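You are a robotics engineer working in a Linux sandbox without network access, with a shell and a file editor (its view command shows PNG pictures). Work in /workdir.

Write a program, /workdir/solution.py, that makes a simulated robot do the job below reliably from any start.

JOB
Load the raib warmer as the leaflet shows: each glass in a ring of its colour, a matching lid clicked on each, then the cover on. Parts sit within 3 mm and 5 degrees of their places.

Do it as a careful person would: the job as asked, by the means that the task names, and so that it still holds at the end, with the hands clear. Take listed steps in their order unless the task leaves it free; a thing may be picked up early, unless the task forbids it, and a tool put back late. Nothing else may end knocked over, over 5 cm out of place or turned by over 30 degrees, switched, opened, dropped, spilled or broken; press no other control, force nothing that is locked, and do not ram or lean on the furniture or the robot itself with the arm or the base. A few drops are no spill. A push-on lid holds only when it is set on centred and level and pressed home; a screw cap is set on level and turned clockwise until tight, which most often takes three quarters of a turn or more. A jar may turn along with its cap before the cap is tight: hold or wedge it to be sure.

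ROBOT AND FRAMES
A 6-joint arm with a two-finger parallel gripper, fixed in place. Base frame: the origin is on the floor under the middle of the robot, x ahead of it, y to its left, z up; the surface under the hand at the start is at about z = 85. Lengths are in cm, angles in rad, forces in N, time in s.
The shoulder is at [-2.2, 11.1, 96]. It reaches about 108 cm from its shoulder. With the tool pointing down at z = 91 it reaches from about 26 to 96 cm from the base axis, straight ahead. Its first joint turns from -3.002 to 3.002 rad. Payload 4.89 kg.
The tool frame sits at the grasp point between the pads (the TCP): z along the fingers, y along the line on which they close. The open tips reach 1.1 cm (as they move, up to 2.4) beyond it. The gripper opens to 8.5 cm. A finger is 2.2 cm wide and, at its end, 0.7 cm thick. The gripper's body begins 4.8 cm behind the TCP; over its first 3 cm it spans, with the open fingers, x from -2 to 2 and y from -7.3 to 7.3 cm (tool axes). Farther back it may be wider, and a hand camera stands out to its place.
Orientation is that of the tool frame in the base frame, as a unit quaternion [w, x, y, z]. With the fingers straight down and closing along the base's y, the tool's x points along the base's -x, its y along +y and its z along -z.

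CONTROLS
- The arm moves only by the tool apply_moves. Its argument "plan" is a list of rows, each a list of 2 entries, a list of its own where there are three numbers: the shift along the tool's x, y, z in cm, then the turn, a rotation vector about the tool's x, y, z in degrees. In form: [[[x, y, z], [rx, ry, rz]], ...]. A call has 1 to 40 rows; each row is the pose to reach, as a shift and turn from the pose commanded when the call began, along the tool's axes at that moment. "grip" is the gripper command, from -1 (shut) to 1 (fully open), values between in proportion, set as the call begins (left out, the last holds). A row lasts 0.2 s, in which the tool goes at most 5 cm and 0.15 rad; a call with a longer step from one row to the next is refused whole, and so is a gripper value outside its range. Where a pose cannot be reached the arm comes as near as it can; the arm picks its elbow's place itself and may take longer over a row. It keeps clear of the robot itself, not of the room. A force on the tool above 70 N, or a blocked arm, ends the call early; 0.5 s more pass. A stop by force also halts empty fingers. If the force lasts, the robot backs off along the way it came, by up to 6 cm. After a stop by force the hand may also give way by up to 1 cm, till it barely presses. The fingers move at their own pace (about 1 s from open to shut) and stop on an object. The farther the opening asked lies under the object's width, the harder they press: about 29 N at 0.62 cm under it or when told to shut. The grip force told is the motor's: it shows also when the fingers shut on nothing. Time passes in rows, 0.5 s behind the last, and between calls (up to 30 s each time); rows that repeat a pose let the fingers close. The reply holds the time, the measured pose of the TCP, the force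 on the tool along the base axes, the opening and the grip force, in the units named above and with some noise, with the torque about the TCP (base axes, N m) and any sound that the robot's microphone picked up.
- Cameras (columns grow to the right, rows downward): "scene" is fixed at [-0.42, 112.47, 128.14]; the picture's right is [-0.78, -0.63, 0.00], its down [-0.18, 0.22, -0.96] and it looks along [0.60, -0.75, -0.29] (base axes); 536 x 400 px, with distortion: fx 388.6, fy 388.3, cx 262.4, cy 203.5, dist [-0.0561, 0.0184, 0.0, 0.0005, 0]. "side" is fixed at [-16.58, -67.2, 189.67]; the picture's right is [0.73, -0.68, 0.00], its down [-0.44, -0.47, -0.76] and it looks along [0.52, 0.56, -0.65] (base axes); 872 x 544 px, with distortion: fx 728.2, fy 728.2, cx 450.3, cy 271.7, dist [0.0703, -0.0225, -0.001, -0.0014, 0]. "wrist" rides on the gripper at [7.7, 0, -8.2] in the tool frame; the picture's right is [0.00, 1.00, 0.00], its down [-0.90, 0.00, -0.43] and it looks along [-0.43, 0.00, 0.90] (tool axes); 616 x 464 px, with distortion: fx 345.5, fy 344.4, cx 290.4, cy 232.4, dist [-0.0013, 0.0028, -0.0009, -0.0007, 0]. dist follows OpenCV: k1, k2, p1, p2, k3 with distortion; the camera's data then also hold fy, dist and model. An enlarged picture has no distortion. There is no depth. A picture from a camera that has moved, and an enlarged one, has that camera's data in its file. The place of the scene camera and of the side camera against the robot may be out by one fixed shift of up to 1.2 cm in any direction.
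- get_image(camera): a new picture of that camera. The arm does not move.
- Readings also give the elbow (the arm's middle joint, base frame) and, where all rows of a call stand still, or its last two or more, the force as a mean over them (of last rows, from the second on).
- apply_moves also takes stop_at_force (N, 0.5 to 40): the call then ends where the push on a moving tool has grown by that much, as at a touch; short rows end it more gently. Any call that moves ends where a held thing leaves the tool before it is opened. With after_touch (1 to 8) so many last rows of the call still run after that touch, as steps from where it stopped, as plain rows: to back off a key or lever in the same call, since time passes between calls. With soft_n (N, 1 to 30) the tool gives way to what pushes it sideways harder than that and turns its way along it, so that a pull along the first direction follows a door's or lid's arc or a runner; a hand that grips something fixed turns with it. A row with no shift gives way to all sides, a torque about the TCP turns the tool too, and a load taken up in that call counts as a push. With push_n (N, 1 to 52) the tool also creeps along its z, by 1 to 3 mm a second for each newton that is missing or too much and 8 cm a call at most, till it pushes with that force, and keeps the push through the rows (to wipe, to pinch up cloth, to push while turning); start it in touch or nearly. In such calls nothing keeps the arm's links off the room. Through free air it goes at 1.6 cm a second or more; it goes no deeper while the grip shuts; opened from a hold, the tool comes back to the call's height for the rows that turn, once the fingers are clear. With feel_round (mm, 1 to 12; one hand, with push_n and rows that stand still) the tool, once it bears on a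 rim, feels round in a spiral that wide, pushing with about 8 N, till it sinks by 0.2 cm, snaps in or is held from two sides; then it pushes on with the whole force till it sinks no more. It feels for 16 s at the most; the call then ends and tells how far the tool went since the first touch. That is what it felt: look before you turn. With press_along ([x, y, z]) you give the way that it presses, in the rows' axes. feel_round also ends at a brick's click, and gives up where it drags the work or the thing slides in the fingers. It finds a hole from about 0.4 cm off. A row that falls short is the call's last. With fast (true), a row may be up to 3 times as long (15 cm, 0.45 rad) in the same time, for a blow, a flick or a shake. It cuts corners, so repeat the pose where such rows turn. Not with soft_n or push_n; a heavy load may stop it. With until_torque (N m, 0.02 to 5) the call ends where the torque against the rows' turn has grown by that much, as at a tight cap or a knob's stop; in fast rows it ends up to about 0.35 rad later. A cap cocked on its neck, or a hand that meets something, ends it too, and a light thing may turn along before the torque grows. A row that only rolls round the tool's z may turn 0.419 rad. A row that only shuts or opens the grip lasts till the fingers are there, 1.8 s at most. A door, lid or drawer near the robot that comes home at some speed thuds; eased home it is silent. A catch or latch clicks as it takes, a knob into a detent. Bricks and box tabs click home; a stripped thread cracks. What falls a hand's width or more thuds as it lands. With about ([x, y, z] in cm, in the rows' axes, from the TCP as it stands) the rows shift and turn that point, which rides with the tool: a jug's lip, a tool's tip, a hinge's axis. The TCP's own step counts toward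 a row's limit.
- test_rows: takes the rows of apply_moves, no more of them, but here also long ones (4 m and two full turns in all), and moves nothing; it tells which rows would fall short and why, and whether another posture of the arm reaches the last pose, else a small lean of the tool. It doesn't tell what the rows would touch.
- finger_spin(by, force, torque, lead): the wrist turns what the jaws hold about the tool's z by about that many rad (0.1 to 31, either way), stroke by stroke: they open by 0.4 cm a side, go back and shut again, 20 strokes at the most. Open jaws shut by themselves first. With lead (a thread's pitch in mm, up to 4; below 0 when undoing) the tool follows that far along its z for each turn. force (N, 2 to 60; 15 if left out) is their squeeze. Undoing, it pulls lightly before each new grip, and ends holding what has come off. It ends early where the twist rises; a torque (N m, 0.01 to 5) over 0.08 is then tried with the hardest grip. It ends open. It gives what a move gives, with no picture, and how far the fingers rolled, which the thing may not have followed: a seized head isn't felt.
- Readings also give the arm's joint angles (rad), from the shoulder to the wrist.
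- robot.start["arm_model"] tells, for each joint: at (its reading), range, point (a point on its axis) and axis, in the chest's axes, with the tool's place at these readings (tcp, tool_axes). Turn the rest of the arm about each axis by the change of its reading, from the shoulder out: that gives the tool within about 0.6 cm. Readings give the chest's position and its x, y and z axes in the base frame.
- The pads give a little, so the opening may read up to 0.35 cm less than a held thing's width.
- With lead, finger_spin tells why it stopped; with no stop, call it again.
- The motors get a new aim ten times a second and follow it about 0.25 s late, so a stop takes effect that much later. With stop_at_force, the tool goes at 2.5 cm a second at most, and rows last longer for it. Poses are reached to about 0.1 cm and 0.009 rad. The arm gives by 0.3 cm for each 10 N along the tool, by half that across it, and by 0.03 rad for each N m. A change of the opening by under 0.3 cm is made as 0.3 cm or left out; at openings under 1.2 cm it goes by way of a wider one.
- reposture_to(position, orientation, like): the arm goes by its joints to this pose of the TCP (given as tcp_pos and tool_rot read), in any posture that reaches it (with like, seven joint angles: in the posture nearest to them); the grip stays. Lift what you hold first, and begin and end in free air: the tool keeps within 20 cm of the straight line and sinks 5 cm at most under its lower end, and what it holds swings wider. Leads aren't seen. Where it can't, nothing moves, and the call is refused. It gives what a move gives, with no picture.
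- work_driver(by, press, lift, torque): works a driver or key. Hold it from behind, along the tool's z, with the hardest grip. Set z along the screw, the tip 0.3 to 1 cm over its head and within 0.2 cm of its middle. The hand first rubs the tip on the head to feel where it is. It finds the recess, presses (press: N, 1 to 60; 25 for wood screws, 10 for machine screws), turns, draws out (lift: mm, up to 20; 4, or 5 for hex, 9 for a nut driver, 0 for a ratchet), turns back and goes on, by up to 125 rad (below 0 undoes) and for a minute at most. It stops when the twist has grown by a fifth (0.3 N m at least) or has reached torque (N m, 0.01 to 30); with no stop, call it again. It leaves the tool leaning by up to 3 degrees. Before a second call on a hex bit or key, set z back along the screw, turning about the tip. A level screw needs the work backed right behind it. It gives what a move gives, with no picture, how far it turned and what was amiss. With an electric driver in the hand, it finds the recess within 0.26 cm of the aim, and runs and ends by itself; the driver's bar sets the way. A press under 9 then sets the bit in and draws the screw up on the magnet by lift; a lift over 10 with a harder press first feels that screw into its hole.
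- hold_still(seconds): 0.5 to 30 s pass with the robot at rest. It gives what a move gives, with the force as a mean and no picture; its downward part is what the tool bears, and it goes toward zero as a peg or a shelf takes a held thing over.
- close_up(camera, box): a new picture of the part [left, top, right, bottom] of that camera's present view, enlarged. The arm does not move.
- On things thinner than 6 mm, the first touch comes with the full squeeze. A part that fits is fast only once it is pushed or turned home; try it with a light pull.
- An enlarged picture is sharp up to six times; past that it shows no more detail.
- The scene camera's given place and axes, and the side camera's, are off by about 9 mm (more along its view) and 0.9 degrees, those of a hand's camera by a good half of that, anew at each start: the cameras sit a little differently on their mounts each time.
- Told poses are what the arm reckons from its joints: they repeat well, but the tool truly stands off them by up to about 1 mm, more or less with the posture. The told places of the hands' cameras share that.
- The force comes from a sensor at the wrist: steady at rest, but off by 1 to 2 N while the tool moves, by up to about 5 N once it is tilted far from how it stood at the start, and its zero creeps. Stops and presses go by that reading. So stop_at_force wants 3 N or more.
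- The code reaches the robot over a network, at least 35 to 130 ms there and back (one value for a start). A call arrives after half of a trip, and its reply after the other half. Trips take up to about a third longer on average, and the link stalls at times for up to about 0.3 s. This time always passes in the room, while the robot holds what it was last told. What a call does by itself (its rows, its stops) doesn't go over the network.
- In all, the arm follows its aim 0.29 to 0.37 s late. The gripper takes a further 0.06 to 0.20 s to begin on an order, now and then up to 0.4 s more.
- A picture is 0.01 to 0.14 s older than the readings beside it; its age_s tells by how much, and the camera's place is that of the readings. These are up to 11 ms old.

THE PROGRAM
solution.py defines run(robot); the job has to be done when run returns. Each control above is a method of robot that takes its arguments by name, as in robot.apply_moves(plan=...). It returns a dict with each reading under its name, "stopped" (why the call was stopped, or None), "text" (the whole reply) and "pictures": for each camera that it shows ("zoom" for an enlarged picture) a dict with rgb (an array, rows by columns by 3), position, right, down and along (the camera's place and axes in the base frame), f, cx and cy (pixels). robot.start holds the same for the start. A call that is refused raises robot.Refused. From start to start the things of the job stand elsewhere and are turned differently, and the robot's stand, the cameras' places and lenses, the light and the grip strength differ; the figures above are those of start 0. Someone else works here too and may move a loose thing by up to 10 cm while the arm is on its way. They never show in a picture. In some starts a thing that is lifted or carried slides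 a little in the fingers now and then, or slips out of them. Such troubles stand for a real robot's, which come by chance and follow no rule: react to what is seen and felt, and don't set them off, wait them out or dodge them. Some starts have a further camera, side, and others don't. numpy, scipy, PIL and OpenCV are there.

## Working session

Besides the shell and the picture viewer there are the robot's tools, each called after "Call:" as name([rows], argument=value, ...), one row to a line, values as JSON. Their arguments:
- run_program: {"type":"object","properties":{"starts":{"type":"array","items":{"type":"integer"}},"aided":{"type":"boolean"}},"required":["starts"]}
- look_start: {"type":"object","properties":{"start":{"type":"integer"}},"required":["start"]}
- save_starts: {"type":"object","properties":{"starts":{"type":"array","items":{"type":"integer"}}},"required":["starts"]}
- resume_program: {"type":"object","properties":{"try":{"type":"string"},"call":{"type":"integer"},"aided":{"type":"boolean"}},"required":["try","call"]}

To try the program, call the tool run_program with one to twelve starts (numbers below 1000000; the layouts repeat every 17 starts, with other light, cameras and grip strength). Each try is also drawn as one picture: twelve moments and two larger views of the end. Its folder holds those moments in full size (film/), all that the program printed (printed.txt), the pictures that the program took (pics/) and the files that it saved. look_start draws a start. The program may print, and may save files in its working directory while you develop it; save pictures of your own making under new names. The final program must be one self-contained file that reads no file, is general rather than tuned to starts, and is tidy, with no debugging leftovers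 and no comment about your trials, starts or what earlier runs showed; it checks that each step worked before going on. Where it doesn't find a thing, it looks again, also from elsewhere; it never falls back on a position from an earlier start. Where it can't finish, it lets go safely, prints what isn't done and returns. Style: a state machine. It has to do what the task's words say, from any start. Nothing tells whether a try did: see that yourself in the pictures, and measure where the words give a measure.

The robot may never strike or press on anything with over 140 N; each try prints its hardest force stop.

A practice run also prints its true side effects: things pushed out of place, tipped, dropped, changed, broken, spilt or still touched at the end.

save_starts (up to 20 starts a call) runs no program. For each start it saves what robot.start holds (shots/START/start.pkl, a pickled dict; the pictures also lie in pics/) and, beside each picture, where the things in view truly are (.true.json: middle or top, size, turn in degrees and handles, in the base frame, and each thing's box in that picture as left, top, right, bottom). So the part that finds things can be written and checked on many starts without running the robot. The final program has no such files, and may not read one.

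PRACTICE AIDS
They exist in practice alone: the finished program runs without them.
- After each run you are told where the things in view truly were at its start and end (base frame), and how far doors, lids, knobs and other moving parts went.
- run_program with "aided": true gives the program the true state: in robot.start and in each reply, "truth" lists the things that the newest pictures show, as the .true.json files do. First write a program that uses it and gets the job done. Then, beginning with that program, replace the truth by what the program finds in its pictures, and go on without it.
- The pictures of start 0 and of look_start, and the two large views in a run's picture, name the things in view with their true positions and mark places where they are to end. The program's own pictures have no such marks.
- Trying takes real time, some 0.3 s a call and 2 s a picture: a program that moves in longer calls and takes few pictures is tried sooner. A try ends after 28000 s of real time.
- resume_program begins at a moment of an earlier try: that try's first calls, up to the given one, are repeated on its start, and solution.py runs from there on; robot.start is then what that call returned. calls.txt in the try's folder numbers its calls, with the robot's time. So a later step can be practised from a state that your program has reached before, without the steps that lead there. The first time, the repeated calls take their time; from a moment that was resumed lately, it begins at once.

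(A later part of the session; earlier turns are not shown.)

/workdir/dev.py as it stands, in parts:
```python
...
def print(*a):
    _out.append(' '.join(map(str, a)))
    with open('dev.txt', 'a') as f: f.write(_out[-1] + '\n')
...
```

```bash
cd /workdir && cat src/c_vision.py
```

```text
# ---------------------------------------------------------------- pictures

def sample(image, pixels):
    """The image's values at the pixels; NaN outside it."""
    pixels = pixels.astype(np.float32)
    return cv2.remap(image, pixels[..., 0], pixels[..., 1], cv2.INTER_LINEAR,
                     borderMode=cv2.BORDER_CONSTANT, borderValue=(np.nan,) * 4)


def told_pose(picture):
    """The camera's frame as the robot tells it."""
    u, _, vt = np.linalg.svd(np.array([picture['right'], picture['down'], picture['along']], float).T)
    return Pose(np.array(picture['position'], float), u @ vt)


class View:
    """A picture of the hand's camera with what the hand hides set to NaN."""

    def __init__(self, picture, mount, tool, gap):
        self.told = told_pose(picture)
        self.focal = np.array([picture['f'], picture.get('fy', picture['f'])], float)
        self.centre = np.array([picture['cx'], picture['cy']], float)
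        self.distortion = np.array(picture.get('dist', np.zeros(5)), float)
        self.whole = cv2.GaussianBlur(np.asarray(picture['rgb'], np.float32), (0, 0), 0.7) + 8
        self.tool, self.gap = tool, gap
        self.set_mount(mount)

    def set_mount(self, mount):
        """Corrects the told place of the camera by a shift and a turn in its own axes."""
        self.camera = self.told @ Pose(mount[:3], turn(mount[3:]))
        self.image = self.whole.copy()
        for box in hand_boxes(self.gap)[:FINGER_BOXES + 1]:
            self.hide(self.tool.apply(box_points(box, 99)))

    def without(self, things):
        """This view with the things hidden too."""
        view = copy.copy(self)
        view.image = self.image.copy()
        for thing in things:
            view.hide(rim_points(thing))
        return view

    def hide(self, points):
        hull = cv2.convexHull(np.int32(self.project(points)))
        mask = np.zeros(self.image.shape[:2], np.uint8)
        cv2.fillConvexPoly(mask, hull, 1)
        self.image[cv2.dilate(mask, np.ones((5, 5), np.uint8)) > 0] = np.nan

    def project(self, points):
        q = self.camera.local(points)
        depth = np.maximum(q[..., 2], 0.5)
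        x, y = q[..., 0] / depth, q[..., 1] / depth
        k1, k2, p1, p2, k3 = self.distortion
        r2 = np.minimum(x * x + y * y, 3)
        k = 1 + r2 * (k1 + r2 * (k2 + r2 * k3))
        return np.stack([x * k + 2 * p1 * x * y + p2 * (r2 + 2 * x * x),
                         y * k + p1 * (r2 + 2 * y * y) + 2 * p2 * x * y], -1) * self.focal + self.centre

    def colours_at(self, points):
        """Log RGB at the given places."""
        return np.log(sample(self.image, self.project(np.atleast_2d(points))[None])[0])

    def shows(self, point):
        return bool(np.isfinite(self.colours_at(point)).all())

    def carried_to(self, point, z):
        """Where the line of sight through a point meets the level z."""
        sight = point - self.camera.position
        return self.camera.position + sight * (z - self.camera.position[2]) / sight[2]

    def from_above(self, z, cell, reach=45.0):
        """The picture laid out on the level z: its log RGB, and the place of each of them."""
        middle = self.carried_to(self.camera.apply(np.array([0.0, -0.15, 1.0])), z)
        steps = np.arange(-reach, reach, cell)
        x, y = np.meshgrid(middle[0] + steps, middle[1] + steps)
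        places = np.dstack([x, y, np.full_like(x, z)])
        return np.log(sample(self.image, self.project(places))), places


# ---------------------------------------------------------------- outlines

def arc(eye, radius, height, side='all', step=0.4, slack=0.0):
    """Outline rows of a circle: all of it, or its side near to or far from the eye."""
    count = int(2 * np.pi * radius / step)
    angles = (np.arange(count) + 0.5) * 2 * np.pi / count - np.pi
    near = np.cos(angles) * np.hypot(eye[0], eye[1]) > radius
    angles = bearing(eye) + {'all': angles, 'near': angles[near], 'far': angles[~near]}[side]
    cos, sin, zero = np.cos(angles), np.sin(angles), np.zeros(len(angles))
    return np.column_stack([radius * cos, radius * sin, height + zero, -sin, cos, zero, zero, slack + zero])


def flanks(eye, radius, low, high, step=0.4, slack=0.0):
    """Outline rows of the two straight sides of a cylinder's silhouette."""
    distance = np.hypot(eye[0], eye[1])
    if distance <= radius:
        return np.zeros((0, 8))
    aside = np.arccos(radius / distance)
    return np.array([[*at_height(radius * heading(bearing(eye) + side * aside), z), 0, 0, side, 0, slack]
                     for side in (-1, 1) for z in np.arange(low + step / 2, high, step)])


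def drum(eye, radius, low, high):
    """The edges of a solid cylinder that the eye sees."""
    return [arc(eye, radius, high, 'all' if eye[2] > high else 'near'),
            arc(eye, radius, low, 'all' if eye[2] < low else 'near'), flanks(eye, radius, low, high)]


def ring_centre(index):
    """The foot of a ring in the warmer's frame: 0 to 5 go round from a green one, 6 is the middle."""
    return (RING_PITCH if index < 6 else 0.0) * heading(index * np.pi / 3) + UP * WARMER_FLOOR


def ring_colour(index):
    return 'white' if index == 6 else ('green', 'pink')[index % 2]


def moved(rows, by, sense=0):
    """Outline rows, shifted and given a sense."""
    return rows + [*by, 0, 0, 0, sense, 0]


def glass_edges(eye, upright):
    """The edges of a glass: its clear wall and lip, and the filling behind them."""
    slant = angle_between(eye - UP * 6.2, UP)
    if upright and slant < 1.35 and np.linalg.norm(eye) < 18:
        return [arc(eye, 1.92, 6.2, 'near', 0.25), arc(eye, 1.92, 5.7, 'far', 0.25), arc(eye, 2.08, 6.2),
                flanks(eye, 2.21, 0.3, 5.0, slack=0.1), arc(eye, 2.1, 0.3, 'near', 0.2, 0.02),
                arc(eye, 2.28, 0.03, 'near', 0.2, 0.02)]
    if upright and slant < 0.9:
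        mouth = np.interp(eye[2], [16, 30], [1.92, 2.03])  # from afar, the lip's two edges blur into one
        return [arc(eye, mouth, 6.2, 'near', 0.25), arc(eye, 1.92, 5.7, 'far', 0.25), arc(eye, 2.08, 6.2, 'far'),
                arc(eye, 2.25, 0.0, 'near'), flanks(eye, 2.28, 0.0, 5.0)]
    foot, mouth = ('all' if in_sight else 'near' for in_sight in (eye[2] < 0, eye[2] > 6.2))
    return [flanks(eye, 2.21, 0.3, 5.0, slack=0.1), flanks(eye, 2.0, 5.4, 5.9, 0.17, 0.1),
            arc(eye, 2.2, 0.15, foot, slack=0.14), arc(eye, 1.92, 5.72, mouth, slack=0.04),
            arc(eye, 2.04, 6.2, mouth, slack=0.06)]


def outline(view, kind, pose):
    """The edges of a part that the view has, in the part's frame, as rows of point, tangent, sense and slack.

    The sense is +1 or -1 where the inside is known to be redder or greener than the outside, else 0.
    The slack is how far off the point the edge may show.
    """
    eye = pose.local(view.camera.position)
    if kind == 'warmer':
        edges = [arc(eye, 11.55, WARMER_RIM, step=0.8)]
        for index in range(6):
            centre = at_height(ring_centre(index), 0)
            edges += [moved(arc(eye - centre, RING_RADIUS, height, side), centre, index % 2 * 2 - 1)
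                      for height, side in ((RING_TOP, 'far'), (WARMER_FLOOR, 'near'))]
    elif kind == 'glass':
        edges = glass_edges(eye, pose.axis[2] > 0.5)
    elif kind == 'lid':
        edges = drum(eye, 2.48, 0.0, 1.27) + [arc(eye, HOLLOW_RADIUS, 0.0)] * bool(eye[2] < 0)
    elif kind == 'loaded':
        edges = [arc(eye, 11.55, WARMER_RIM)]
        for centre in map(ring_centre, range(7)):
            edges += [moved(arc(eye - centre, 2.48, LID_SEAT + 1.27, slack=0.15), centre)]
    elif kind == 'hollow':
        edges = [arc(eye, HOLLOW_RADIUS, 0.0 if eye[2] < 0 else 1.27)]
    else:
        edges = [arc(eye, 1.63, 10.03, step=0.15), arc(eye, 10.95, 0.0, 'near', 0.8),
                 arc(eye, 10.95, 0.65, 'far', 0.8), arc(eye, 10.6, 0.65, 'near', 0.8), arc(eye, 10.6, 0.0, 'far', 0.8)]
    return np.vstack(edges)


def shrunk(values, by):
    """The values, each brought so much nearer to zero."""
    return np.sign(values) * np.maximum(np.abs(values) - by, 0)


def pictured(view, pose, rows):
    """The points of an outline, their pixels, and the ways along and across the outline in the picture."""
    points = pose.apply(rows[:, :3])
    pixels = view.project(points)
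    along = view.project(pose.apply(rows[:, :3] + 0.01 * rows[:, 3:6])) - pixels
    along /= np.linalg.norm(along, axis=1, keepdims=True) + 1e-9
    return points, pixels, along, np.column_stack([-along[:, 1], along[:, 0]])


def scan(view, things, reach):
    """The things, each shifted sideways to where its outline meets the most edges, the best first."""
    smooth = cv2.GaussianBlur(np.log(view.image), (0, 0), 1.2)
    down, right = np.gradient(smooth, axis=(0, 1))
    slopes = np.dstack([(a * b).sum(2) for a, b in ((right, right), (right, down), (down, down))])
    steps = np.arange(-reach, reach + 0.01, 0.35)
    shifts = np.array([[x, y, 0.0] for x in steps for y in steps if np.hypot(x, y) < reach])
    rated = []
    for thing in things:
        points, _, _, across = pictured(view, thing.pose, outline(view, thing.kind, thing.pose))
        weights = np.column_stack([across[:, 0] ** 2, 2 * across.prod(1), across[:, 1] ** 2])
        strength = np.sqrt(np.abs((sample(slopes, view.project(points + shifts[:, None])) * weights).sum(2)))
        merits = np.nan_to_num(strength / (strength + 0.03), nan=0.3).mean(1)
        rated.append((merits.max(), replace(thing, pose=thing.pose.shifted(shifts[merits.argmax()]))))
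    return [thing for _, thing in sorted(rated, key=lambda pair: -pair[0])]


def match_edges(view, kind, pose, reach):
    """Looks across the part's outline for edges in the picture, about reach cm to either side.

    Gives, for each point of the outline in view, the point, the shift of it that moves its image
    across the outline by one pixel (as a gradient), the pixels to the edge and the edge's strength.
    """
    rows = outline(view, kind, pose)
    points, pixels, along, across = pictured(view, pose, rows)
    q = view.camera.local(points)
    scale = view.focal[0] / np.maximum(q[:, 2], 1.0)
    spread, slack = max(reach * np.median(scale), 1.0), rows[:, 7] * scale
    width = np.ceil(2 * spread + np.median(slack))
    steps = np.arange(-width - 1.5, width + 1.6, 0.5)
    line = pixels[:, None] + steps[None, :, None] * across[:, None]
    profile = sum(sample(view.image, line + side * along[:, None]) for side in (-1.2, 0.0, 1.2)) / 3
    brightness = np.nan_to_num(profile, nan=100.0).mean((1, 2), keepdims=True)
    drop = (profile[:, :-4] - profile[:, 4:]) / brightness
    strength = np.where(rows[:, 6:7] == 0, np.linalg.norm(drop, axis=2), rows[:, 6:7] * (drop[..., 0] - drop[..., 1]))
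    seen = np.isfinite(strength[:, strength.shape[1] // 2])
    strength = np.maximum(np.nan_to_num(strength, nan=9.0), 0)
    before, here, after = strength[:, :-2], strength[:, 1:-1], strength[:, 2:]
    offsets = steps[3:-3]
    peak = (here >= before) & (here > after) & (here < 9.0)
    merit = peak * here / (here + 0.2) * np.exp(-0.5 * (shrunk(offsets, slack[:, None]) / spread) ** 2)
    best = (np.arange(len(rows)), merit.argmax(1))
    bend = np.minimum(before[best] - 2 * here[best] + after[best], -1e-6)
    offset = shrunk(offsets[best[1]] + 0.25 * np.clip((before[best] - after[best]) / bend, -1, 1), slack)
    depth_term = -(across * q[:, :2]).sum(1) / np.maximum(q[:, 2], 1.0)
    gradient = scale[:, None] * np.column_stack([across, depth_term]) @ view.camera.axes.T
    return points[seen], gradient[seen], offset[seen], (here[best] * peak[best])[seen]


def edge_support(view, kind, pose):
    """The share of the outline that lies on edges of the picture; NaN if too little is in view."""
    _, gradient, offset, strength = match_edges(view, kind, pose, 0.05)
    if len(offset) < (0.15 if kind in ('warmer', 'loaded') else 0.4) * len(outline(view, kind, pose)):
        return np.nan
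    tolerance = np.maximum(1.0, 0.07 * np.linalg.norm(gradient, axis=1))
    return float(np.mean((np.abs(offset) < tolerance) * np.clip((strength - 0.03) / 0.05, 0, 1)))


def freedoms(shifts=(), turns=()):
    """The ways in which a fit may move a part, each as long as it is likely to go."""
    return np.array([[*shift, 0, 0, 0] for shift in shifts] + [[0, 0, 0, *way] for way in turns], float)


def edge_equations(view, kind, pose, reach):
    """Weighted linear equations for the shift and the turn that bring the outline onto the edges."""
    points, gradient, offset, strength = match_edges(view, kind, pose, reach)
    spread = np.maximum(0.6 * reach * np.linalg.norm(gradient, axis=1), 0.6)
    weight = np.sqrt(np.clip((strength - 0.02) / 0.1, 0, 1) / (1 + (offset / spread) ** 2)) / (3 * spread)
    return points, gradient * weight[:, None], offset * weight


def fit(thing, views, ways, reaches=(0.5, 0.4, 0.3, 0.2, 0.12, 0.08, 0.05, 0.05)):
    """The thing, moved in the given ways so that its outline lies on the edges in the views."""
    start, pivot = thing.pose, thing.middle
    amounts, pose = np.zeros(len(ways)), thing.pose
    for reach in reaches:
        rows, targets = [np.eye(len(ways))], [-amounts]
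        for view in views:
            points, gradient, offset = edge_equations(view, thing.kind, pose, reach)
            arm = points - pivot - (amounts @ ways)[:3]
            rows.append(np.hstack([gradient, np.cross(arm, gradient)]) @ ways.T)
            targets.append(offset)
        amounts = amounts + np.linalg.lstsq(np.vstack(rows), np.concatenate(targets), rcond=None)[0]
        motion = amounts @ ways
        spin = turn(motion[3:])
        pose = Pose(pivot + motion[:3] + spin @ (start.position - pivot), spin @ start.axes)
    return replace(thing, pose=pose)


# ---------------------------------------------------------------- the warmer

def spot_warmer(view, counter):
    """The warmer by the pattern of its green and pink rings, or None."""
    cell = 0.3
    colours, places = view.from_above(counter + BOARD_THICKNESS + RING_TOP, cell)
    red, green, blue = np.nan_to_num(colours).transpose(2, 0, 1)
    tints = [np.clip((np.minimum(green - red, green - blue) - 0.05) / 0.2, 0, 1),
             np.clip(np.minimum(red - green - 0.3, 4 * (blue - green + 0.05)) / 0.3, 0, 1)]
    radius = np.hypot(*np.meshgrid(np.arange(-12, 13) * cell, np.arange(-12, 13) * cell))
    wall, hole = np.abs(radius - 2.55) < 0.4, radius < 1.0
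    rings = [np.clip(cv2.filter2D(tint, -1, wall / wall.sum() - 0.7 * hole / hole.sum()), 0, 0.5) for tint in tints]
    best, found = 1.6, None
    for yaw in np.radians(np.arange(0, 120, 3)):
        shifts = [np.round(-RING_PITCH * heading(yaw + index * np.pi / 3) / cell).astype(int) for index in range(6)]
        votes = sum(np.roll(rings[index % 2], (dy, dx), (0, 1)) for index, (dx, dy, _) in enumerate(shifts))
        if votes.max() > best:
            best = votes.max()
            found = Thing('warmer', Pose(places.reshape(-1, 3)[votes.argmax()] - UP * RING_TOP, turn(UP * yaw)))
    return found


def ring_tops(pose):
    return pose.apply(circle(RING_PITCH, RING_TOP, 6))


def ring_equations(view, pixels, pose):
    """As edge_equations, for bringing the six rings' middles onto the pixels at which they were spotted."""
    points = ring_tops(pose)
    miss = min((np.roll(pixels, by, 0) - view.project(points) for by in (0, 2, 4)), key=np.linalg.norm)
    slopes = np.stack([view.project(points + 0.01 * way) - view.project(points) for way in np.eye(3)], -1) / 0.01
    return points.repeat(2, 0), slopes.reshape(-1, 3) / 3, miss.ravel() / 3


def calibrate(views, spotted, pose, ahead):
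    """The camera's mount and the warmer that explain the rings in all views at once.

    The fit begins on the pixels at which rings were spotted, with the camera held so far ahead of its told place.
    Its unknowns are the mount's shift and turn, and the warmer's shift and yaw.
    """
    mount, expected = np.zeros(6), np.array([0, 0, ahead, 0, 0, 0, 0, 0, pose.position[2], 0])
    for reach in (None, None, None, 0.4, 0.4, 0.3, 0.3, 0.3, 0.2, 0.2, 0.15, 0.1, 0.08, 0.05, 0.05):
        spread = np.array([1.0, 1.0, 3.0 if reach else 0.01, 0.02, 0.02, 0.02, 99.0, 99.0, 0.5, 9.0])
        rows, targets = [np.diag(1 / spread)], [(expected - np.r_[mount, 0, 0, pose.position[2], 0]) / spread]
        for view in views if reach else spotted:
            view.set_mount(mount)
            if reach:
                points, gradient, offset = edge_equations(view, 'warmer', pose, reach)
            else:
                points, gradient, offset = ring_equations(view, spotted[view], pose)
            rows.append(np.hstack([-gradient @ view.told.axes,
                                   -np.cross(points - view.camera.position, gradient) @ view.told.axes,
                                   gradient, np.cross(points - pose.position, gradient)[:, 2:]]))
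            targets.append(offset)
        step = np.linalg.lstsq(np.vstack(rows), np.concatenate(targets), rcond=None)[0]
        mount, pose = mount + step[:6], Pose(pose.position + step[6:9], turn(UP * step[9]) @ pose.axes)
    return mount, Thing('warmer', pose, support=mean_support(views, 'warmer', pose))
```

```bash
cd /workdir && cat src/d_find.py; sed -n '293,338p' src/g_job.py
```

```text
# ---------------------------------------------------------------- the counter and the board

PAINT_LEEWAY = 0.08


def tints(colours):
    """Log RGB as redness, blueness and brightness."""
    red, green, blue = np.moveaxis(colours, -1, 0)
    return red - green, blue - green, green


def counter_colour(views):
    """The log RGB of the grey counter, against which all colours are told."""
    colours = np.log(np.vstack([view.image[::4, ::4].reshape(-1, 3) for view in views]))
    red, blue, bright = tints(colours)
    return np.median(colours[(np.abs(red - 0.1) < 0.14) & (np.abs(blue + 0.13) < 0.13) & (bright > 4.6)], axis=0)


def best_run(values):
    """The sum, first index and end of the stretch of the values with the greatest sum."""
    sums = np.r_[0, np.cumsum(values - 0.01)]
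    gains = sums - np.minimum.accumulate(sums)
    end = int(gains.argmax())
    return gains[end], int(sums[:end + 1].argmin()), end


class Ground:
    """A map of how often the pictures showed each place, and showed it even, grey as the counter or as wood."""
    CELL = 0.5

    def __init__(self, warmer, white):
        self.white, self.leeway = white, PAINT_LEEWAY
        self.counter = warmer.pose.position[2] - BOARD_THICKNESS
        self.centre = at_height(warmer.pose.position, self.counter)
        steps = np.arange(-75, 75, self.CELL)
        x, y = np.meshgrid(steps, steps)
        self.places = np.dstack([x, y, 0 * x]) + self.centre
        self.seen, self.even, self.grey, self.wood = (np.zeros(x.shape) for _ in range(4))
        self.board, self.board_half = None, None

    def add(self, view):
        """Counts what the view shows of the places that it sees steeply enough."""
        def colours_at(height):
            return np.log(sample(view.image, view.project(self.places + UP * height))) - self.white

        sight = self.places - view.camera.position
        steep = np.hypot(sight[..., 0], sight[..., 1]) < -1.2 * sight[..., 2]
        colours = colours_at(0.0)
        red, blue, bright = tints(colours)
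        slope = np.linalg.norm(np.gradient(cv2.GaussianBlur(colours, (0, 0), 1.0), self.CELL, axis=(0, 1)), axis=(0, 3))
        self.seen += steep & np.isfinite(slope)
        self.even += steep & (slope < 0.15) & (np.hypot(red, blue) < 0.3)
        self.grey += steep & (np.hypot(red, blue) < 0.09) & (np.abs(bright + 0.15) < 0.45)
        red, blue, bright = tints(colours_at(BOARD_THICKNESS))
        self.wood += steep & (np.abs(red - 0.24) < 0.13) & (np.abs(blue + 0.35) < 0.15) & (bright > -1.1)

    def bare(self, spot, radius):
        """Whether the counter round the spot has shown even, with nothing on it."""
        near = np.linalg.norm(self.places - spot, axis=2) < radius
        return self.even[near].sum() > 0.85 * self.seen[near].sum()

    def fit_board(self):
        """Fits the rectangle of the board; its x axis runs along it, its y axis away from the robot."""
        offsets = self.places - self.centre
        under_warmer = np.hypot(offsets[..., 0], offsets[..., 1]) < SIZE['warmer'][0] + 1
        used = (self.wood + self.grey > 0) & ~under_warmer
        points, votes = offsets[used], np.where(self.wood[used] >= self.grey[used], 1.0, -0.5)

        def stretch(direction, chosen):
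            bins = np.round((points[chosen] @ direction + 110) / 0.25).astype(int)
            total, first, end = best_run(np.bincount(bins, votes[chosen], 880))
            return total, (first - 0.5) * 0.25 - 110, (end - 0.5) * 0.25 - 110

        def strip(yaw):
            across = heading(yaw + np.pi / 2)
            return stretch(across, np.abs(points @ across) < 24)

        yaw = max(np.radians(np.arange(0, 180, 3)), key=lambda angle: strip(angle)[0])
        yaw = max(yaw + np.radians(np.arange(-3, 3, 0.2)), key=lambda angle: strip(angle)[0])
        yaw += np.pi * (heading(yaw + np.pi / 2) @ self.centre < 0)
        _, right, left = strip(yaw)
        sideways = points @ heading(yaw + np.pi / 2)
        _, back, front = stretch(heading(yaw), (sideways > right) & (sideways < left))
        self.board = Pose(self.centre, turn(UP * yaw)) @ Pose(np.array([back + front, right + left, 0]) / 2, np.eye(3))
        self.board_half = np.array([front - back, left - right]) / 2

    def off_board(self, points):
        """How far points lie outside the board's rectangle; below zero on it."""
        return (np.abs(self.board.local(points)[..., :2]) - self.board_half).max(-1)

    def near_edge(self, point, within):
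        return abs(self.off_board(point)) < within

    def behind(self, points):
        """How far points reach into the room behind the board, where tall things stand."""
        points = self.board.local(points)
        return (points[..., 1] - self.board_half[1] - np.interp(points[..., 2], [20, 32], [0, 11])).max()

    def surveyed(self, points):
        """Which points lie over the board or over the strip of counter in front of it."""
        along, across, _ = self.board.local(points).T
        length, width = self.board_half
        return (np.abs(along) < length) & (across < width) & (across > -width - 22)

    def level(self, point):
        """The height of the board or the counter under the point."""
        return self.counter + (BOARD_THICKNESS if self.off_board(point) < 0 else 0.0)


# ---------------------------------------------------------------- finding the parts

# Log RGB against the counter: of a part's top, and of a filling behind its glass wall.
PAINT = {('glass', 'white'): (0.42, 0.42, 0.40), ('glass', 'pink'): (0.43, 0.12, 0.23),
         ('glass', 'green'): (0.18, 0.31, -0.02), ('wall', 'white'): (0.3, 0.3, 0.29),
         ('wall', 'pink'): (0.27, 0.06, 0.14), ('wall', 'green'): (0.1, 0.22, 0.03),
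         ('lid', 'white'): (0.40, 0.41, 0.43), ('lid', 'pink'): (0.33, -0.5, -0.1),
         ('lid', 'green'): (-0.7, -0.05, -0.56), ('cover', ''): (-0.45, -0.3, -0.18)}
SIDEWAYS = np.eye(3)[:2]
# Shares of an outline that lie on edges, from which on a part counts as seen, as likely and as sure.
SEEN, LIKELY, SURE = 0.5, 0.6, 0.7


def face(thing):
    """Which face of the part shows its colour from above, and points on it."""
    if thing.kind == 'glass' and thing.lying:
        return 'wall', thing.pose.apply(np.outer(np.linspace(1.5, 4.5, 9), UP)) + UP * 1.5
    radius, height = {'glass': (1.0, 5.7), 'lid': (1.5, 1.3), 'cover': (0.9, 10.1)}[thing.kind]
    return thing.kind, thing.pose.apply(circle(radius, height, 9))


def paint_misfits(colour, white):
    """How unlike each paint a colour is, allowing for shade, sheen, and overexposure that may set in sooner."""
    ranges = np.arange(-0.9, 0.75, 0.05), np.arange(0, 0.5, 0.06), np.arange(0, 0.16, 0.05)
    gain, sheen, sooner = (values.reshape(-1, 1) for values in np.meshgrid(*ranges))
    unlikely = (0.06 * np.abs(gain) + 0.08 * sheen + 0.1 * sooner)[:, 0]
    glint = 1.3 * np.exp((white[1] - white) / 2)
    misfits = {}
    for key, paint in PAINT.items():
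        shown = np.minimum(white + gain + np.log((1 - sheen) * np.exp(paint) + sheen * glint), np.log(263) - sooner)
        misfits[key] = np.min(np.linalg.norm(shown - colour, axis=1) + unlikely)
    return misfits


def paint_of(thing, views, white):
    """The colour's name that suits the thing best in these views, and its misfit.

    The views' misfits add up, so that those in which glare makes all paints alike have little say.
    """
    shown, points = face(thing)
    colours = [view.colours_at(points) for view in views]
    rated = [paint_misfits(np.nanmedian(c, axis=0), white) for c in colours if np.isfinite(c[:, 0]).sum() > 3]
    if not rated:
        return '', np.inf
    names = [colour for kind, colour in PAINT if kind == shown]
    misfits = np.array([[each[shown, name] for each in rated] for name in names])
    best = np.minimum(misfits - misfits.min(0), 0.15).sum(1).argmin()
    return names[best], np.median(misfits[best])


def blobs(view, ground):
    """Even patches that stand out all round, on a level just over the counter: each one's score, place and colour."""
    cell = 0.25
    colours, places = view.from_above(ground.counter + 4, cell, 36)
    red, blue, bright = tints(colours)
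    image = np.dstack([red, blue, 0.6 * bright])
    hidden = np.isnan(red)
    filled = np.nan_to_num(image)
    disc = cv2.getStructuringElement(cv2.MORPH_ELLIPSE, (9, 9)).astype(np.float32)
    smooth = cv2.GaussianBlur(filled, (0, 0), 0.8)
    mean = cv2.filter2D(smooth, -1, disc / disc.sum())
    unevenness = np.sqrt(np.abs(cv2.filter2D(smooth ** 2, -1, disc / disc.sum()) - mean ** 2).sum(2))
    smooth[hidden] = np.nan
    shifts = np.round(circle(3.2, 0, 12)[:, :2] / cell).astype(int)
    contrasts = np.sort([np.linalg.norm(np.roll(smooth, shift, (0, 1)) - mean, axis=2) for shift in shifts], axis=0)
    mostly_in_view = np.isfinite(contrasts[len(shifts) // 2])
    score = np.where(mostly_in_view, contrasts[2], 0) / (unevenness + 0.04)
    score[cv2.dilate(np.uint8(hidden), np.uint8(disc)) > 0] = 0
    peaks = (score > 1.0) & (score == cv2.dilate(score, np.ones((13, 13), np.uint8)))
    return list(zip(score[peaks], places[peaks], cv2.medianBlur(np.nan_to_num(colours), 5)[peaks]))


def ways_of(thing):
    """How a fit may move a part that rests somewhere."""
    shifts = [*SIDEWAYS * 3.0, UP * 0.7]
    if thing.kind == 'lid':
        return freedoms(shifts, thing.pose.axes.T[:2] * 0.3)
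    if thing.lying:
        return freedoms(shifts, [UP * 0.5, unit(np.cross(UP, thing.pose.axis)) * 0.05])
    return freedoms(shifts, SIDEWAYS * 0.02)


def mean_support(views, kind, pose):
    supports = np.array([edge_support(view, kind, pose) for view in views])
    return float(np.nanmean(supports)) if np.isfinite(supports).any() else 0.0


def best_fit(thing, views, ways, tries, enough=0.85):
    """The fit that begins at the thing, or a clearly better one that begins shifted and turned by one of the tries."""
    fits = []
    for motion in [np.zeros(6), *tries, *-tries]:
        spin = turn(motion[3:])
        start = Pose(thing.middle + motion[:3] + spin @ (thing.pose.position - thing.middle), spin @ thing.pose.axes)
        fitted = fit(replace(thing, pose=start), views, ways, (0.3, 0.2, 0.15, 0.1, 0.07, 0.05, 0.05))
        fits.append(replace(fitted, support=mean_support(views, thing.kind, fitted.pose)))
        if fits[-1].support > enough:
            break
    return max(fits, key=lambda fitted: fitted.support + (1 - enough) / 3 * (fitted is fits[0]))


def right_way_round(thing, views):
    """The thing; a lid is turned over if the views show its hollow on the other side."""
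    votes = [(edge_support(view, 'hollow', thing.pose) - 0.42) * np.sign(thing.pose.local(view.camera.position)[2])
             for view in views if thing.kind == 'lid']
    return thing.turned_over() if np.nansum(votes) > 0 else thing


def refine(thing, views, ground):
    """The part's pose from these views; a part that stands flat on the ground is put exactly so."""
    if thing.kind == 'lid':
        tries = freedoms([thing.pose.axis * 0.4], thing.pose.axes.T[:2] * 0.3)
    elif thing.lying:
        tries = freedoms([thing.pose.axis * 0.5, UP * 0.4], [UP * 0.15])
    else:
        tries = freedoms(SIDEWAYS * 0.25)
    thing = best_fit(thing, views, ways_of(thing), tries)
    flat = replace(thing, pose=Pose(at_height(thing.middle, ground.level(thing.middle)), np.eye(3)))
    if abs(thing.pose.axis[2]) > 0.95 and abs(thing.middle[2] - flat.middle[2]) < 0.5:
        flat = flat.turned_over() if thing.pose.axis[2] < 0 else flat
        flat = best_fit(flat, views, freedoms(SIDEWAYS), freedoms(SIDEWAYS * 0.2))
        if flat.support > thing.support - 0.15:
            return flat
    return thing


def refine_both_ways(thing, views, ground):
    """As refine, for a part whose top may be at the other end."""
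    starts = [thing, thing.turned_over()] if thing.lying or thing.kind == 'lid' else [thing]
    fits = [refine(start, views, ground) for start in starts]
    return right_way_round(max(fits, key=lambda fitted: fitted.support), views)


def middles(view, place, height, ground, perches):
    """Where a point seen at the place may be, this high over a perch (its top and its radius), or else the ground."""
    if not perches:
        return [view.carried_to(place, ground.level(view.carried_to(place, ground.counter + height + 0.6)) + height)]
    perched = [(view.carried_to(place, top[2] + height), top, radius) for top, radius in perches]
    return [point for point, top, radius in perched if flat_distance(point, top) < radius]


def standing_guesses(kind, view, place, ground, perches):
    """Upright parts whose top would show at the place."""
    height = {'glass': 5.9, 'lid': 1.0, 'cover': 10.0}[kind]
    tops = middles(view, place, height, ground, perches)
    return [Thing(kind, Pose(top - UP * height, np.eye(3))) for top in tops]


def tipped_guesses(kind, lying, view, place, ground, perches):
    """The parts on their side, or else leaning on something, that suit the edges round the place best."""
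    if lying:
        height, axes = SIZE[kind][0], circle(1.0, 0.0, 24)[:12]
    else:
        height, axes = 1.0, [unit(axis) for axis in circle(0.45, 1.0, 8)]
    guesses = [Thing(kind, Pose(point - SIZE[kind][1] / 2 * axis, frame_along(axis)))
               for point in middles(view, place, height, ground, perches) for axis in axes]
    best = scan(view, guesses, 3.2)[:2] if guesses else []
    return best + [guess.turned_over() for guess in best if kind == 'glass']


def judge(thing, views, ground):
    """The thing with its colour, the views that show it and how well they do, less what speaks against it."""
    rated = [(edge_support(view, thing.kind, thing.pose), view) for view in views]
    rated = sorted((pair for pair in rated if np.isfinite(pair[0])), key=lambda pair: -pair[0])
    if not rated:
        return replace(thing, views=[], support=0.0)
    showing = [view for support, view in rated if support > 0.7 * rated[0][0]][:4]
    colour, misfit = paint_of(thing, showing, ground.white)
    astray = 0 if ground.surveyed(thing.middle) else max(ground.off_board(thing.middle) - 8, 0)
    doubt = 3 * max(misfit - ground.leeway, 0) + 0.1 * thing.lying + 0.08 * (len(rated) == 1) + 0.01 * astray
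    return replace(thing, colour=colour, views=showing, support=float(np.mean([pair[0] for pair in rated[:3]]) - doubt))


def nearest_views(views, point, count=4):
    return sorted((view for view in views if view.shows(point)),
                  key=lambda view: np.linalg.norm(view.camera.position - point))[:count]


def try_guesses(guesses, view, views, ground):
    """What becomes of the guesses that suit one view best, when they are fitted to the other views too."""
    rough = [judge(fit(guess, [view], ways_of(guess), (0.5, 0.4, 0.25, 0.12)), [view], ground) for guess in guesses]
    found = []
    for guess in sorted(rough, key=lambda thing: -thing.support)[:3]:
        if guess.support > 0.27 and not any(thing.support > SURE for thing in found):
            near = nearest_views(views, guess.middle)
            thing = judge(fit(guess, near, ways_of(guess)), near, ground)
            if thing.support > 0.4:
                found.append(judge(refine(thing, thing.views[:3], ground), near, ground))
    return found


def distinct(things):
    """The things, the best supported first, without those that take the room of a better one."""
    kept = []
    for thing in sorted(things, key=lambda thing: -thing.support):
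        if all(np.linalg.norm(thing.top - other.top) > 3.0 and np.linalg.norm(thing.middle - other.middle) > 3.0
               for other in kept):
            kept.append(thing)
    return kept


def find_things(views, ground, names, searched, possible, perches=(), on_edge=False):
    """The possible parts that the views show at the searched places; the search ends when all names are found.

    It looks on the perches if there are any, else on the ground; with on_edge, only for lids that stand on their edge.
    """
    found = []
    tippings = [('lid', 'lid', True)] if on_edge else [('wall', 'glass', True), ('lid', 'lid', False)]
    spots = [(score, place, colour, view) for view in views if names for score, place, colour in blobs(view, ground)]
    for _, place, colour, view in sorted(spots, key=lambda spot: -spot[0]):
        sure = [thing for thing in found if thing.support > SURE]
        missing = Counter(names) - Counter(thing.name for thing in sure)
        if not searched(place) or any(flat_distance(view.carried_to(place, point[2]), point) < 2.4 for thing in sure
                                      for point in (thing.top, thing.middle, thing.pose.position)):
            continue
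        faces = {shown for (shown, paint), misfit in paint_misfits(colour, ground.white).items()
                 if misfit < ground.leeway + 0.12 and name_of('glass' if shown == 'wall' else shown, paint) in missing}
        guesses = [guess for kind in SIZE if kind in faces and not on_edge
                   for guess in standing_guesses(kind, view, place, ground, perches)]
        new = try_guesses(filter(possible, guesses), view, views, ground)
        for shown, kind, lying in tippings:
            may_tip = lying or perches or ground.near_edge(place, 7)
            if shown in faces and may_tip and not any(thing.support > SURE for thing in new):
                guesses = tipped_guesses(kind, lying, view, place, ground, perches)
                new += try_guesses(filter(possible, guesses), view, views, ground)
        found = distinct(found + [thing for thing in new
                                  if thing.support > SEEN and searched(thing.middle) and possible(thing)])
    return found
        in_warmer = (np.hypot(ends[:, 0], ends[:, 1]) < SIZE['warmer'][0] - 0.3) & (ends[:, 2] < WARMER_FLOOR - 0.5)
        return in_warmer.any() or thing.lowest < level - 0.8 or gap_to(thing.middle[None], solids(self.loaded)) < -0.3

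    def leans_on_nothing(self, thing):
        """Whether the part is a tilted lid with neither the board's edge nor another part near it."""
        if thing.kind != 'lid' or not 0.25 < abs(np.sin(thing.tilt)) < 0.95 or self.ground.near_edge(thing.middle, 2.8):
            return False
        others = [other for other in self.loose if flat_distance(other.middle, thing.middle) > 2]
        return gap_to(thing.middle[None], solids(self.loaded + others)) > 3.0

    def possible(self, thing):
        """False for a part that cannot rest so, or that nearer looks have refuted."""
        doubts = sum(np.linalg.norm(other.middle - thing.middle) < 1.5
                     for other in self.doubted if other.name == thing.name)
        return not (doubts >= 2 or self.sunk(thing) or self.leans_on_nothing(thing) or self.seen_again(thing))

    def perches(self):
        """The round tops on which a part may have come to rest: each one's middle and radius."""
        heights = [WARMER_FLOOR, RING_TOP] + [WARMER_FLOOR + SIZE['glass'][1] + 0.2] * bool(self.done)
        covers = [thing for thing in self.loose if thing.kind == 'cover']
        return ([(self.warmer.pose.apply(UP * height), SIZE['warmer'][0]) for height in heights]
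                + [(cover.pose.apply(UP * DOME_HEIGHT), SIZE['cover'][0]) for cover in covers])

    def take_stock(self, views, covered):
        """Lists anew the loose parts at the places that the views cover. Gives the names still missing."""
        self.ground.leeway = PAINT_LEEWAY * min(1 + len(self.mishaps) / 2, 3)
        known = [thing for thing in self.loose if not covered(thing.middle)]
        missing = Counter(map(step_name, self.to_do))
        found = find_things(views, self.ground, missing, covered, self.possible)
        for elsewhere in ((self.perches(), False), ((), True), (self.perches(), True)):
            lacking = missing - Counter(thing.name for thing in known + found if thing.support > LIKELY)
            found = distinct(found + find_things(views, self.ground, lacking, covered, self.possible, *elsewhere))
        sure = [thing for thing in found if thing.support > SURE]
        former = [thing for thing in self.loose if thing not in self.doubted]
        self.loose = []
        for thing in sure + known + found + former:
            if missing[thing.name] and all(np.linalg.norm(thing.middle - other.middle) > 2 for other in self.loose):
                missing[thing.name] -= 1
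                self.loose.append(thing)
        return +missing

    def relocate(self):
        """Looks for the part round the place where it was last."""
        self.moves += 1
        if self.moves > MOST_MOVES:
            raise Trouble('it is not where it was seen')
```

```bash
cd /workdir && cat > solution.py <<'EOF'
def run(robot):
    print(robot.start.get('text'))
    o = robot.get_image(camera='wrist')
    for t in o.get('truth', []):
        if 'cover' in t['name'] or t['name'] == 'raib warmer': print(t)
    o = robot.hold_still(seconds=0.5)
    print(o['text'])
EOF
cat un.py rp.py | head -90
```

```text
"""rebuild the survey of an unlogged run from its pictures"""
from rp import *
CAMAX=np.array([[0,1,0],[-0.9026,0,-0.4305],[-0.4305,0,0.9026]]).T
def pics(name):
    out=[]
    for f in sorted(glob.glob(glob.glob(f'/workdir/runs/{name}*')[0]+'/pics/*_wrist.png'))[1:]:
        j=json.load(open(f[:-4]+'.json')); j['file']=f; j['n']=int(f.split('/')[-1].split('_')[0]); out.append(j)
    return sorted(out,key=lambda j:j['n'])
def mk(j,mount=np.zeros(6),gap=8.5):
    j=dict(j,rgb=cv2.imread(j['file'])[:,:,::-1].copy()); return View(j,mount,told_pose(j)@Pose(CAMERA,CAMAX).inverse(),gap)
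def rebuild(name):
    P=pics(name); k=0
    while True:
        W=spot_warmer(mk(P[k]),85.); k+=1
        if W: break
    views=[mk(j) for j in P[k:k+7]]
    S={v:spot_warmer(v,85.) for v in views}; sp={v:v.project(ring_tops(w.pose)) for v,w in S.items() if w}
    mount,W=max([calibrate(views,sp,W.pose,a) for a in (0.,1.5,3.)],key=lambda p:p[1].support)
    g=Ground(W,counter_colour(views))
    for v in views: v.set_mount(mount); g.add(v)
    V=[mk(j,mount) for j in P[k+7:k+19]]
    for v in V: g.add(v)
    g.fit_board(); return P,mount,W,g,V
"""offline replay helpers"""
import glob,json,pickle,time,sys,warnings
warnings.simplefilter('ignore')
for f in sorted(glob.glob('/workdir/src/[a-g]_*.py')): exec(compile(open(f).read(),f,'exec'))
np.set_printoptions(precision=2,suppress=True,linewidth=200)
def tname(t): return t['name'].replace('raib ','').replace('warmer cover','cover')
class Run:
    def __init__(s,pat):
        s.d=sorted(glob.glob(f'/workdir/runs/{pat}*'))[0]; s.log=pickle.load(open(s.d+'/log.pkl','rb'))
        s.files=[f for f in sorted(glob.glob(s.d+'/pics/*.png')) if not f.split('/')[-1].startswith('000_')]
        s.files=s.files[len(s.files)-len(s.log):]
        s.mount=s.log[-1]['mount']
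    def pic(s,i):
        j=json.load(open(s.files[i][:-4]+'.json')); j['rgb']=cv2.imread(s.files[i])[:,:,::-1].copy(); return j
    def view(s,i):
        e=s.log[i]; return View(s.pic(i),s.mount,Pose(*e['tool']),e['gap'])
    def idx(s,state): return [i for i,e in enumerate(s.log) if e['state']==state]
    def thing(s,i):
        k,c,p,a=s.log[i]['thing']; return Thing(k,Pose(p,a),c)
    def ground(s):
        cal=[s.view(i) for i in s.idx('calibrate')]; sv=s.idx('survey')[:12 if int(s.d.split('/')[-1][:3])>=17 else 10]
        g=Ground(Thing('warmer',Pose(*s.log[sv[0]]['warmer'])),counter_colour(cal))
        for v in cal+[s.view(i) for i in sv]: g.add(v)
        g.fit_board(); return g
def draw(view,things,S=1,box=None,label=''):
    im=np.uint8(np.clip(view.whole-8,0,255))[:,:,::-1].copy(); im[np.isnan(view.image[...,0])]//=2
    x0,y0=(0,0) if box is None else box[:2]; w,h=(im.shape[1],im.shape[0]) if box is None else box[2:]
    im=cv2.warpAffine(im,np.float32([[S,0,-x0*S],[0,S,-y0*S]]),(int(w*S),int(h*S)),flags=cv2.INTER_CUBIC)
    for t in things:
        pts,g,o,st=match_edges(view,t.kind,t.pose,0.05); tol=np.maximum(1.0,0.07*np.linalg.norm(g,axis=1))
        for q,ok in zip(view.project(pts),(np.abs(o)<tol)&(st>0.055)):
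            cv2.circle(im,tuple(int(v) for v in np.round((q-[x0,y0])*S)),1,(255,0,0) if ok else (0,0,255),-1)
    cv2.putText(im,label,(3,14),0,.45,(0,255,255),1)
    return im
def zoomed(view,thing,size=300,label=''):
    p=view.project(rim_points(thing)); c=(p.min(0)+p.max(0))/2; h=np.ptp(p,axis=0).max()*.62
    im=draw(view,[thing],size/(2*h),[c[0]-h,c[1]-h,2*h,2*h],label+' %.2f'%edge_support(view,thing.kind,thing.pose)); return cv2.resize(im,(size,size))
def sheet(ims,n,name='/workdir/pics/a.png'):
    ims=list(ims)
    while len(ims)%n: ims.append(ims[0]*0)
    cv2.imwrite(name,np.vstack([np.hstack(ims[k:k+n]) for k in range(0,len(ims),n)]))
```

Call:
resume_program(try="030_start236", call=318, aided=true)

```text
start 236: the program ran to its end; ended at 602 s after 2 calls; force stops 0; side effects: raib cover is still touched; picture: runs/032_start236/film.png
truly, at the start (base frame, cm): raib warmer middle [69.2, 1.5, 88.5], turned -90.0 degrees; white raib glass middle [78.3, -43.8, 89.3], turned -109.0 degrees; pink raib glass middle [72.2, -18.1, 89.3], turned 163.0 degrees; green raib glass middle [80.1, -25.6, 89.3], turned 81.0 degrees; pink raib glass middle [62.2, -35.6, 89.3], turned -169.0 degrees; green raib glass middle [69.2, -32.0, 89.3], turned -90.0 degrees; pink raib glass middle [80.4, -33.2, 89.3], turned -123.0 degrees; green raib glass middle [63.6, -42.5, 89.3], turned 3.0 degrees; warmer cover middle [69.2, 27.0, 91.2], turned -90.0 degrees; white lid middle [66.6, 54.9, 85.6], turned 86.0 degrees; pink lid middle [76.3, 46.0, 86.8], turned -164.0 degrees; green lid middle [64.0, 42.7, 86.8], turned -67.0 degrees; pink lid middle [60.3, -26.7, 86.8], turned 132.0 degrees; green lid middle [61.0, -16.0, 86.8], turned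 -90.0 degrees; pink lid middle [71.0, -42.1, 86.8], turned -91.0 degrees; green lid middle [49.6, -27.0, 85.6], turned -96.0 degrees
truly, at the end (base frame, cm): raib warmer middle [69.2, 1.5, 88.5], turned -90.0 degrees; white raib glass middle [69.2, 1.6, 92.5], turned -109.0 degrees; pink raib glass middle [69.2, -5.3, 92.5], turned 133.0 degrees; green raib glass middle [69.1, 8.5, 92.5], turned -10.0 degrees; pink raib glass middle [75.3, 5.0, 92.5], turned -140.0 degrees; green raib glass middle [75.0, -1.9, 92.5], turned -30.0 degrees; pink raib glass middle [63.2, 5.0, 92.5], turned -124.0 degrees; green raib glass middle [63.1, -1.9, 92.5], turned 22.0 degrees; warmer cover middle [69.2, 1.6, 94.8], turned -91.0 degrees; white lid middle [69.2, 1.6, 95.5], turned 86.0 degrees; pink lid middle [63.2, 5.0, 95.5], turned -180.0 degrees; green lid middle [69.1, 8.5, 95.5], turned 63.0 degrees; pink lid middle [69.2, -5.3, 95.5], turned 147.0 degrees; green lid middle [63.1, -1.9, 95.5], turned -90.0 degrees; pink lid middle [75.3, 5.0, 95.5], turned -31.0 degrees; green lid middle [75.0, -1.9, 95.5], turned 143.0 degrees
clock: 601.2
tcp_pos: [69.25, 1.5, 100.65]
tool_rot: [0.0, 0.256, 0.967, -0.003]
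force: [0.9, 0.2, -0.3]
ft_torque: [-0.01, 0.04, 0.02]
finger_gap: 3.37
gripper_force: 37.7
joint angles: [-0.187, 0.344, 0.0, 1.517, 1.857, 1.578, 0.33]
elbow: [20.21, -1.99, 135.99]
joints allow a turn about the tool's z of: [2.618, -3.316]
chest position: [-0.0, 0.0, 96.0]
chest axes: [[1.0, 0.0, -0.0001], [0.0, 1.0, 0.0], [0.0001, 0.0, 1.0]]
stopped in row 8: the force on the tool changed by as much as was asked; the commanded pose now lies on the row's line, as far along as the tool got
{'name': 'raib warmer', 'centre': [69.2, 1.5, 88.5], 'size': [23.2, 23.2, 4.6], 'yaw': -90.0, 'tilt': 0, 'foot_top_z': [86.2, 90.8]}
{'name': 'warmer cover', 'centre': [69.2, 1.6, 94.8], 'size': [21.9, 21.9, 10.1], 'yaw': -91.0, 'tilt': 2, 'foot_top_z': [89.2, 100.4]}
clock: 602.4
tcp_pos: [69.24, 1.48, 100.65]
tool_rot: [0.0, 0.256, 0.967, -0.003]
force: [0.7, 0.4, -0.4]
mean force: [0.64, 0.36, -0.06]
ft_torque: [-0.02, 0.06, 0.0]
finger_gap: 3.37
gripper_force: 38.0
joint angles: [-0.187, 0.344, 0.0, 1.515, 1.857, 1.578, 0.33]
elbow: [20.21, -1.99, 135.99]
chest position: [-0.01, 0.0, 96.0]
chest axes: [[1.0, 0.0, 0.0], [0.0, 1.0, 0.0], [0.0, 0.0, 1.0]]
```

Call:
resume_program(try="030_start236", call=319, aided=true)

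```text
start 236: the program ran to its end; ended at 620 s after 2 calls; force stops 0; side effects: raib cover is still touched; picture: runs/033_start236/film.png
truly, at the start (base frame, cm): raib warmer middle [69.2, 1.5, 88.5], turned -90.0 degrees; white raib glass middle [78.3, -43.8, 89.3], turned -109.0 degrees; pink raib glass middle [72.2, -18.1, 89.3], turned 163.0 degrees; green raib glass middle [80.1, -25.6, 89.3], turned 81.0 degrees; pink raib glass middle [62.2, -35.6, 89.3], turned -169.0 degrees; green raib glass middle [69.2, -32.0, 89.3], turned -90.0 degrees; pink raib glass middle [80.4, -33.2, 89.3], turned -123.0 degrees; green raib glass middle [63.6, -42.5, 89.3], turned 3.0 degrees; warmer cover middle [69.2, 27.0, 91.2], turned -90.0 degrees; white lid middle [66.6, 54.9, 85.6], turned 86.0 degrees; pink lid middle [76.3, 46.0, 86.8], turned -164.0 degrees; green lid middle [64.0, 42.7, 86.8], turned -67.0 degrees; pink lid middle [60.3, -26.7, 86.8], turned 132.0 degrees; green lid middle [61.0, -16.0, 86.8], turned -90.0 degrees; pink lid middle [71.0, -42.1, 86.8], turned -91.0 degrees; green lid middle [49.6, -27.0, 85.6], turned -96.0 degrees
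truly, at the end (base frame, cm): raib warmer middle [69.2, 1.5, 88.5], turned -90.0 degrees; white raib glass middle [69.2, 1.6, 92.5], turned -109.0 degrees; pink raib glass middle [69.2, -5.3, 92.5], turned 133.0 degrees; green raib glass middle [69.1, 8.5, 92.5], turned -10.0 degrees; pink raib glass middle [75.2, 5.0, 92.5], turned -140.0 degrees; green raib glass middle [75.0, -1.9, 92.5], turned -30.0 degrees; pink raib glass middle [63.2, 5.0, 92.5], turned -124.0 degrees; green raib glass middle [63.1, -1.9, 92.5], turned 22.0 degrees; warmer cover middle [69.1, 1.2, 94.5], turned -88.0 degrees; white lid middle [69.2, 1.6, 95.5], turned 86.0 degrees; pink lid middle [63.2, 5.0, 95.5], turned -180.0 degrees; green lid middle [69.1, 8.5, 95.5], turned 63.0 degrees; pink lid middle [69.2, -5.3, 95.5], turned 147.0 degrees; green lid middle [63.1, -1.9, 95.5], turned -90.0 degrees; pink lid middle [75.2, 5.0, 95.5], turned -31.0 degrees; green lid middle [75.0, -1.9, 95.5], turned 143.0 degrees
clock: 618.6
tcp_pos: [69.21, 1.17, 100.26]
tool_rot: [-0.001, 0.224, 0.975, -0.007]
force: [7.0, 4.6, 7.2]
mean force: [0.49, 0.46, 6.47]
ft_torque: [-0.06, 0.09, 0.17]
finger_gap: 3.37
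gripper_force: 37.6
joint angles: [-0.19, 0.346, 0.0, 1.522, 1.866, 1.585, 0.264]
elbow: [20.31, -2.0, 135.98]
joints allow a turn about the tool's z of: [2.793, -3.316]
the tool went since the first touch: [-0.08, -0.36, -0.33]
chest position: [-0.01, 0.01, 96.0]
chest axes: [[1.0, 0.0, -0.0001], [0.0, 1.0, -0.0001], [0.0001, 0.0001, 1.0]]
{'name': 'raib warmer', 'centre': [69.2, 1.5, 88.5], 'size': [23.2, 23.2, 4.6], 'yaw': -90.0, 'tilt': 0, 'foot_top_z': [86.2, 90.8]}
{'name': 'warmer cover', 'centre': [69.1, 1.2, 94.5], 'size': [21.9, 21.9, 10.1], 'yaw': -88.0, 'tilt': 0, 'foot_top_z': [89.4, 99.6]}
clock: 619.8
tcp_pos: [69.19, 1.18, 100.25]
tool_rot: [-0.001, 0.224, 0.975, -0.007]
force: [6.2, 4.9, 7.0]
mean force: [6.58, 4.67, 6.84]
ft_torque: [-0.1, 0.05, 0.18]
finger_gap: 3.37
gripper_force: 37.6
joint angles: [-0.19, 0.346, 0.0, 1.524, 1.866, 1.585, 0.262]
elbow: [20.31, -2.0, 135.98]
chest position: [-0.01, 0.01, 96.0]
chest axes: [[1.0, 0.0, -0.0001], [0.0, 1.0, -0.0001], [0.0001, 0.0001, 1.0]]
```

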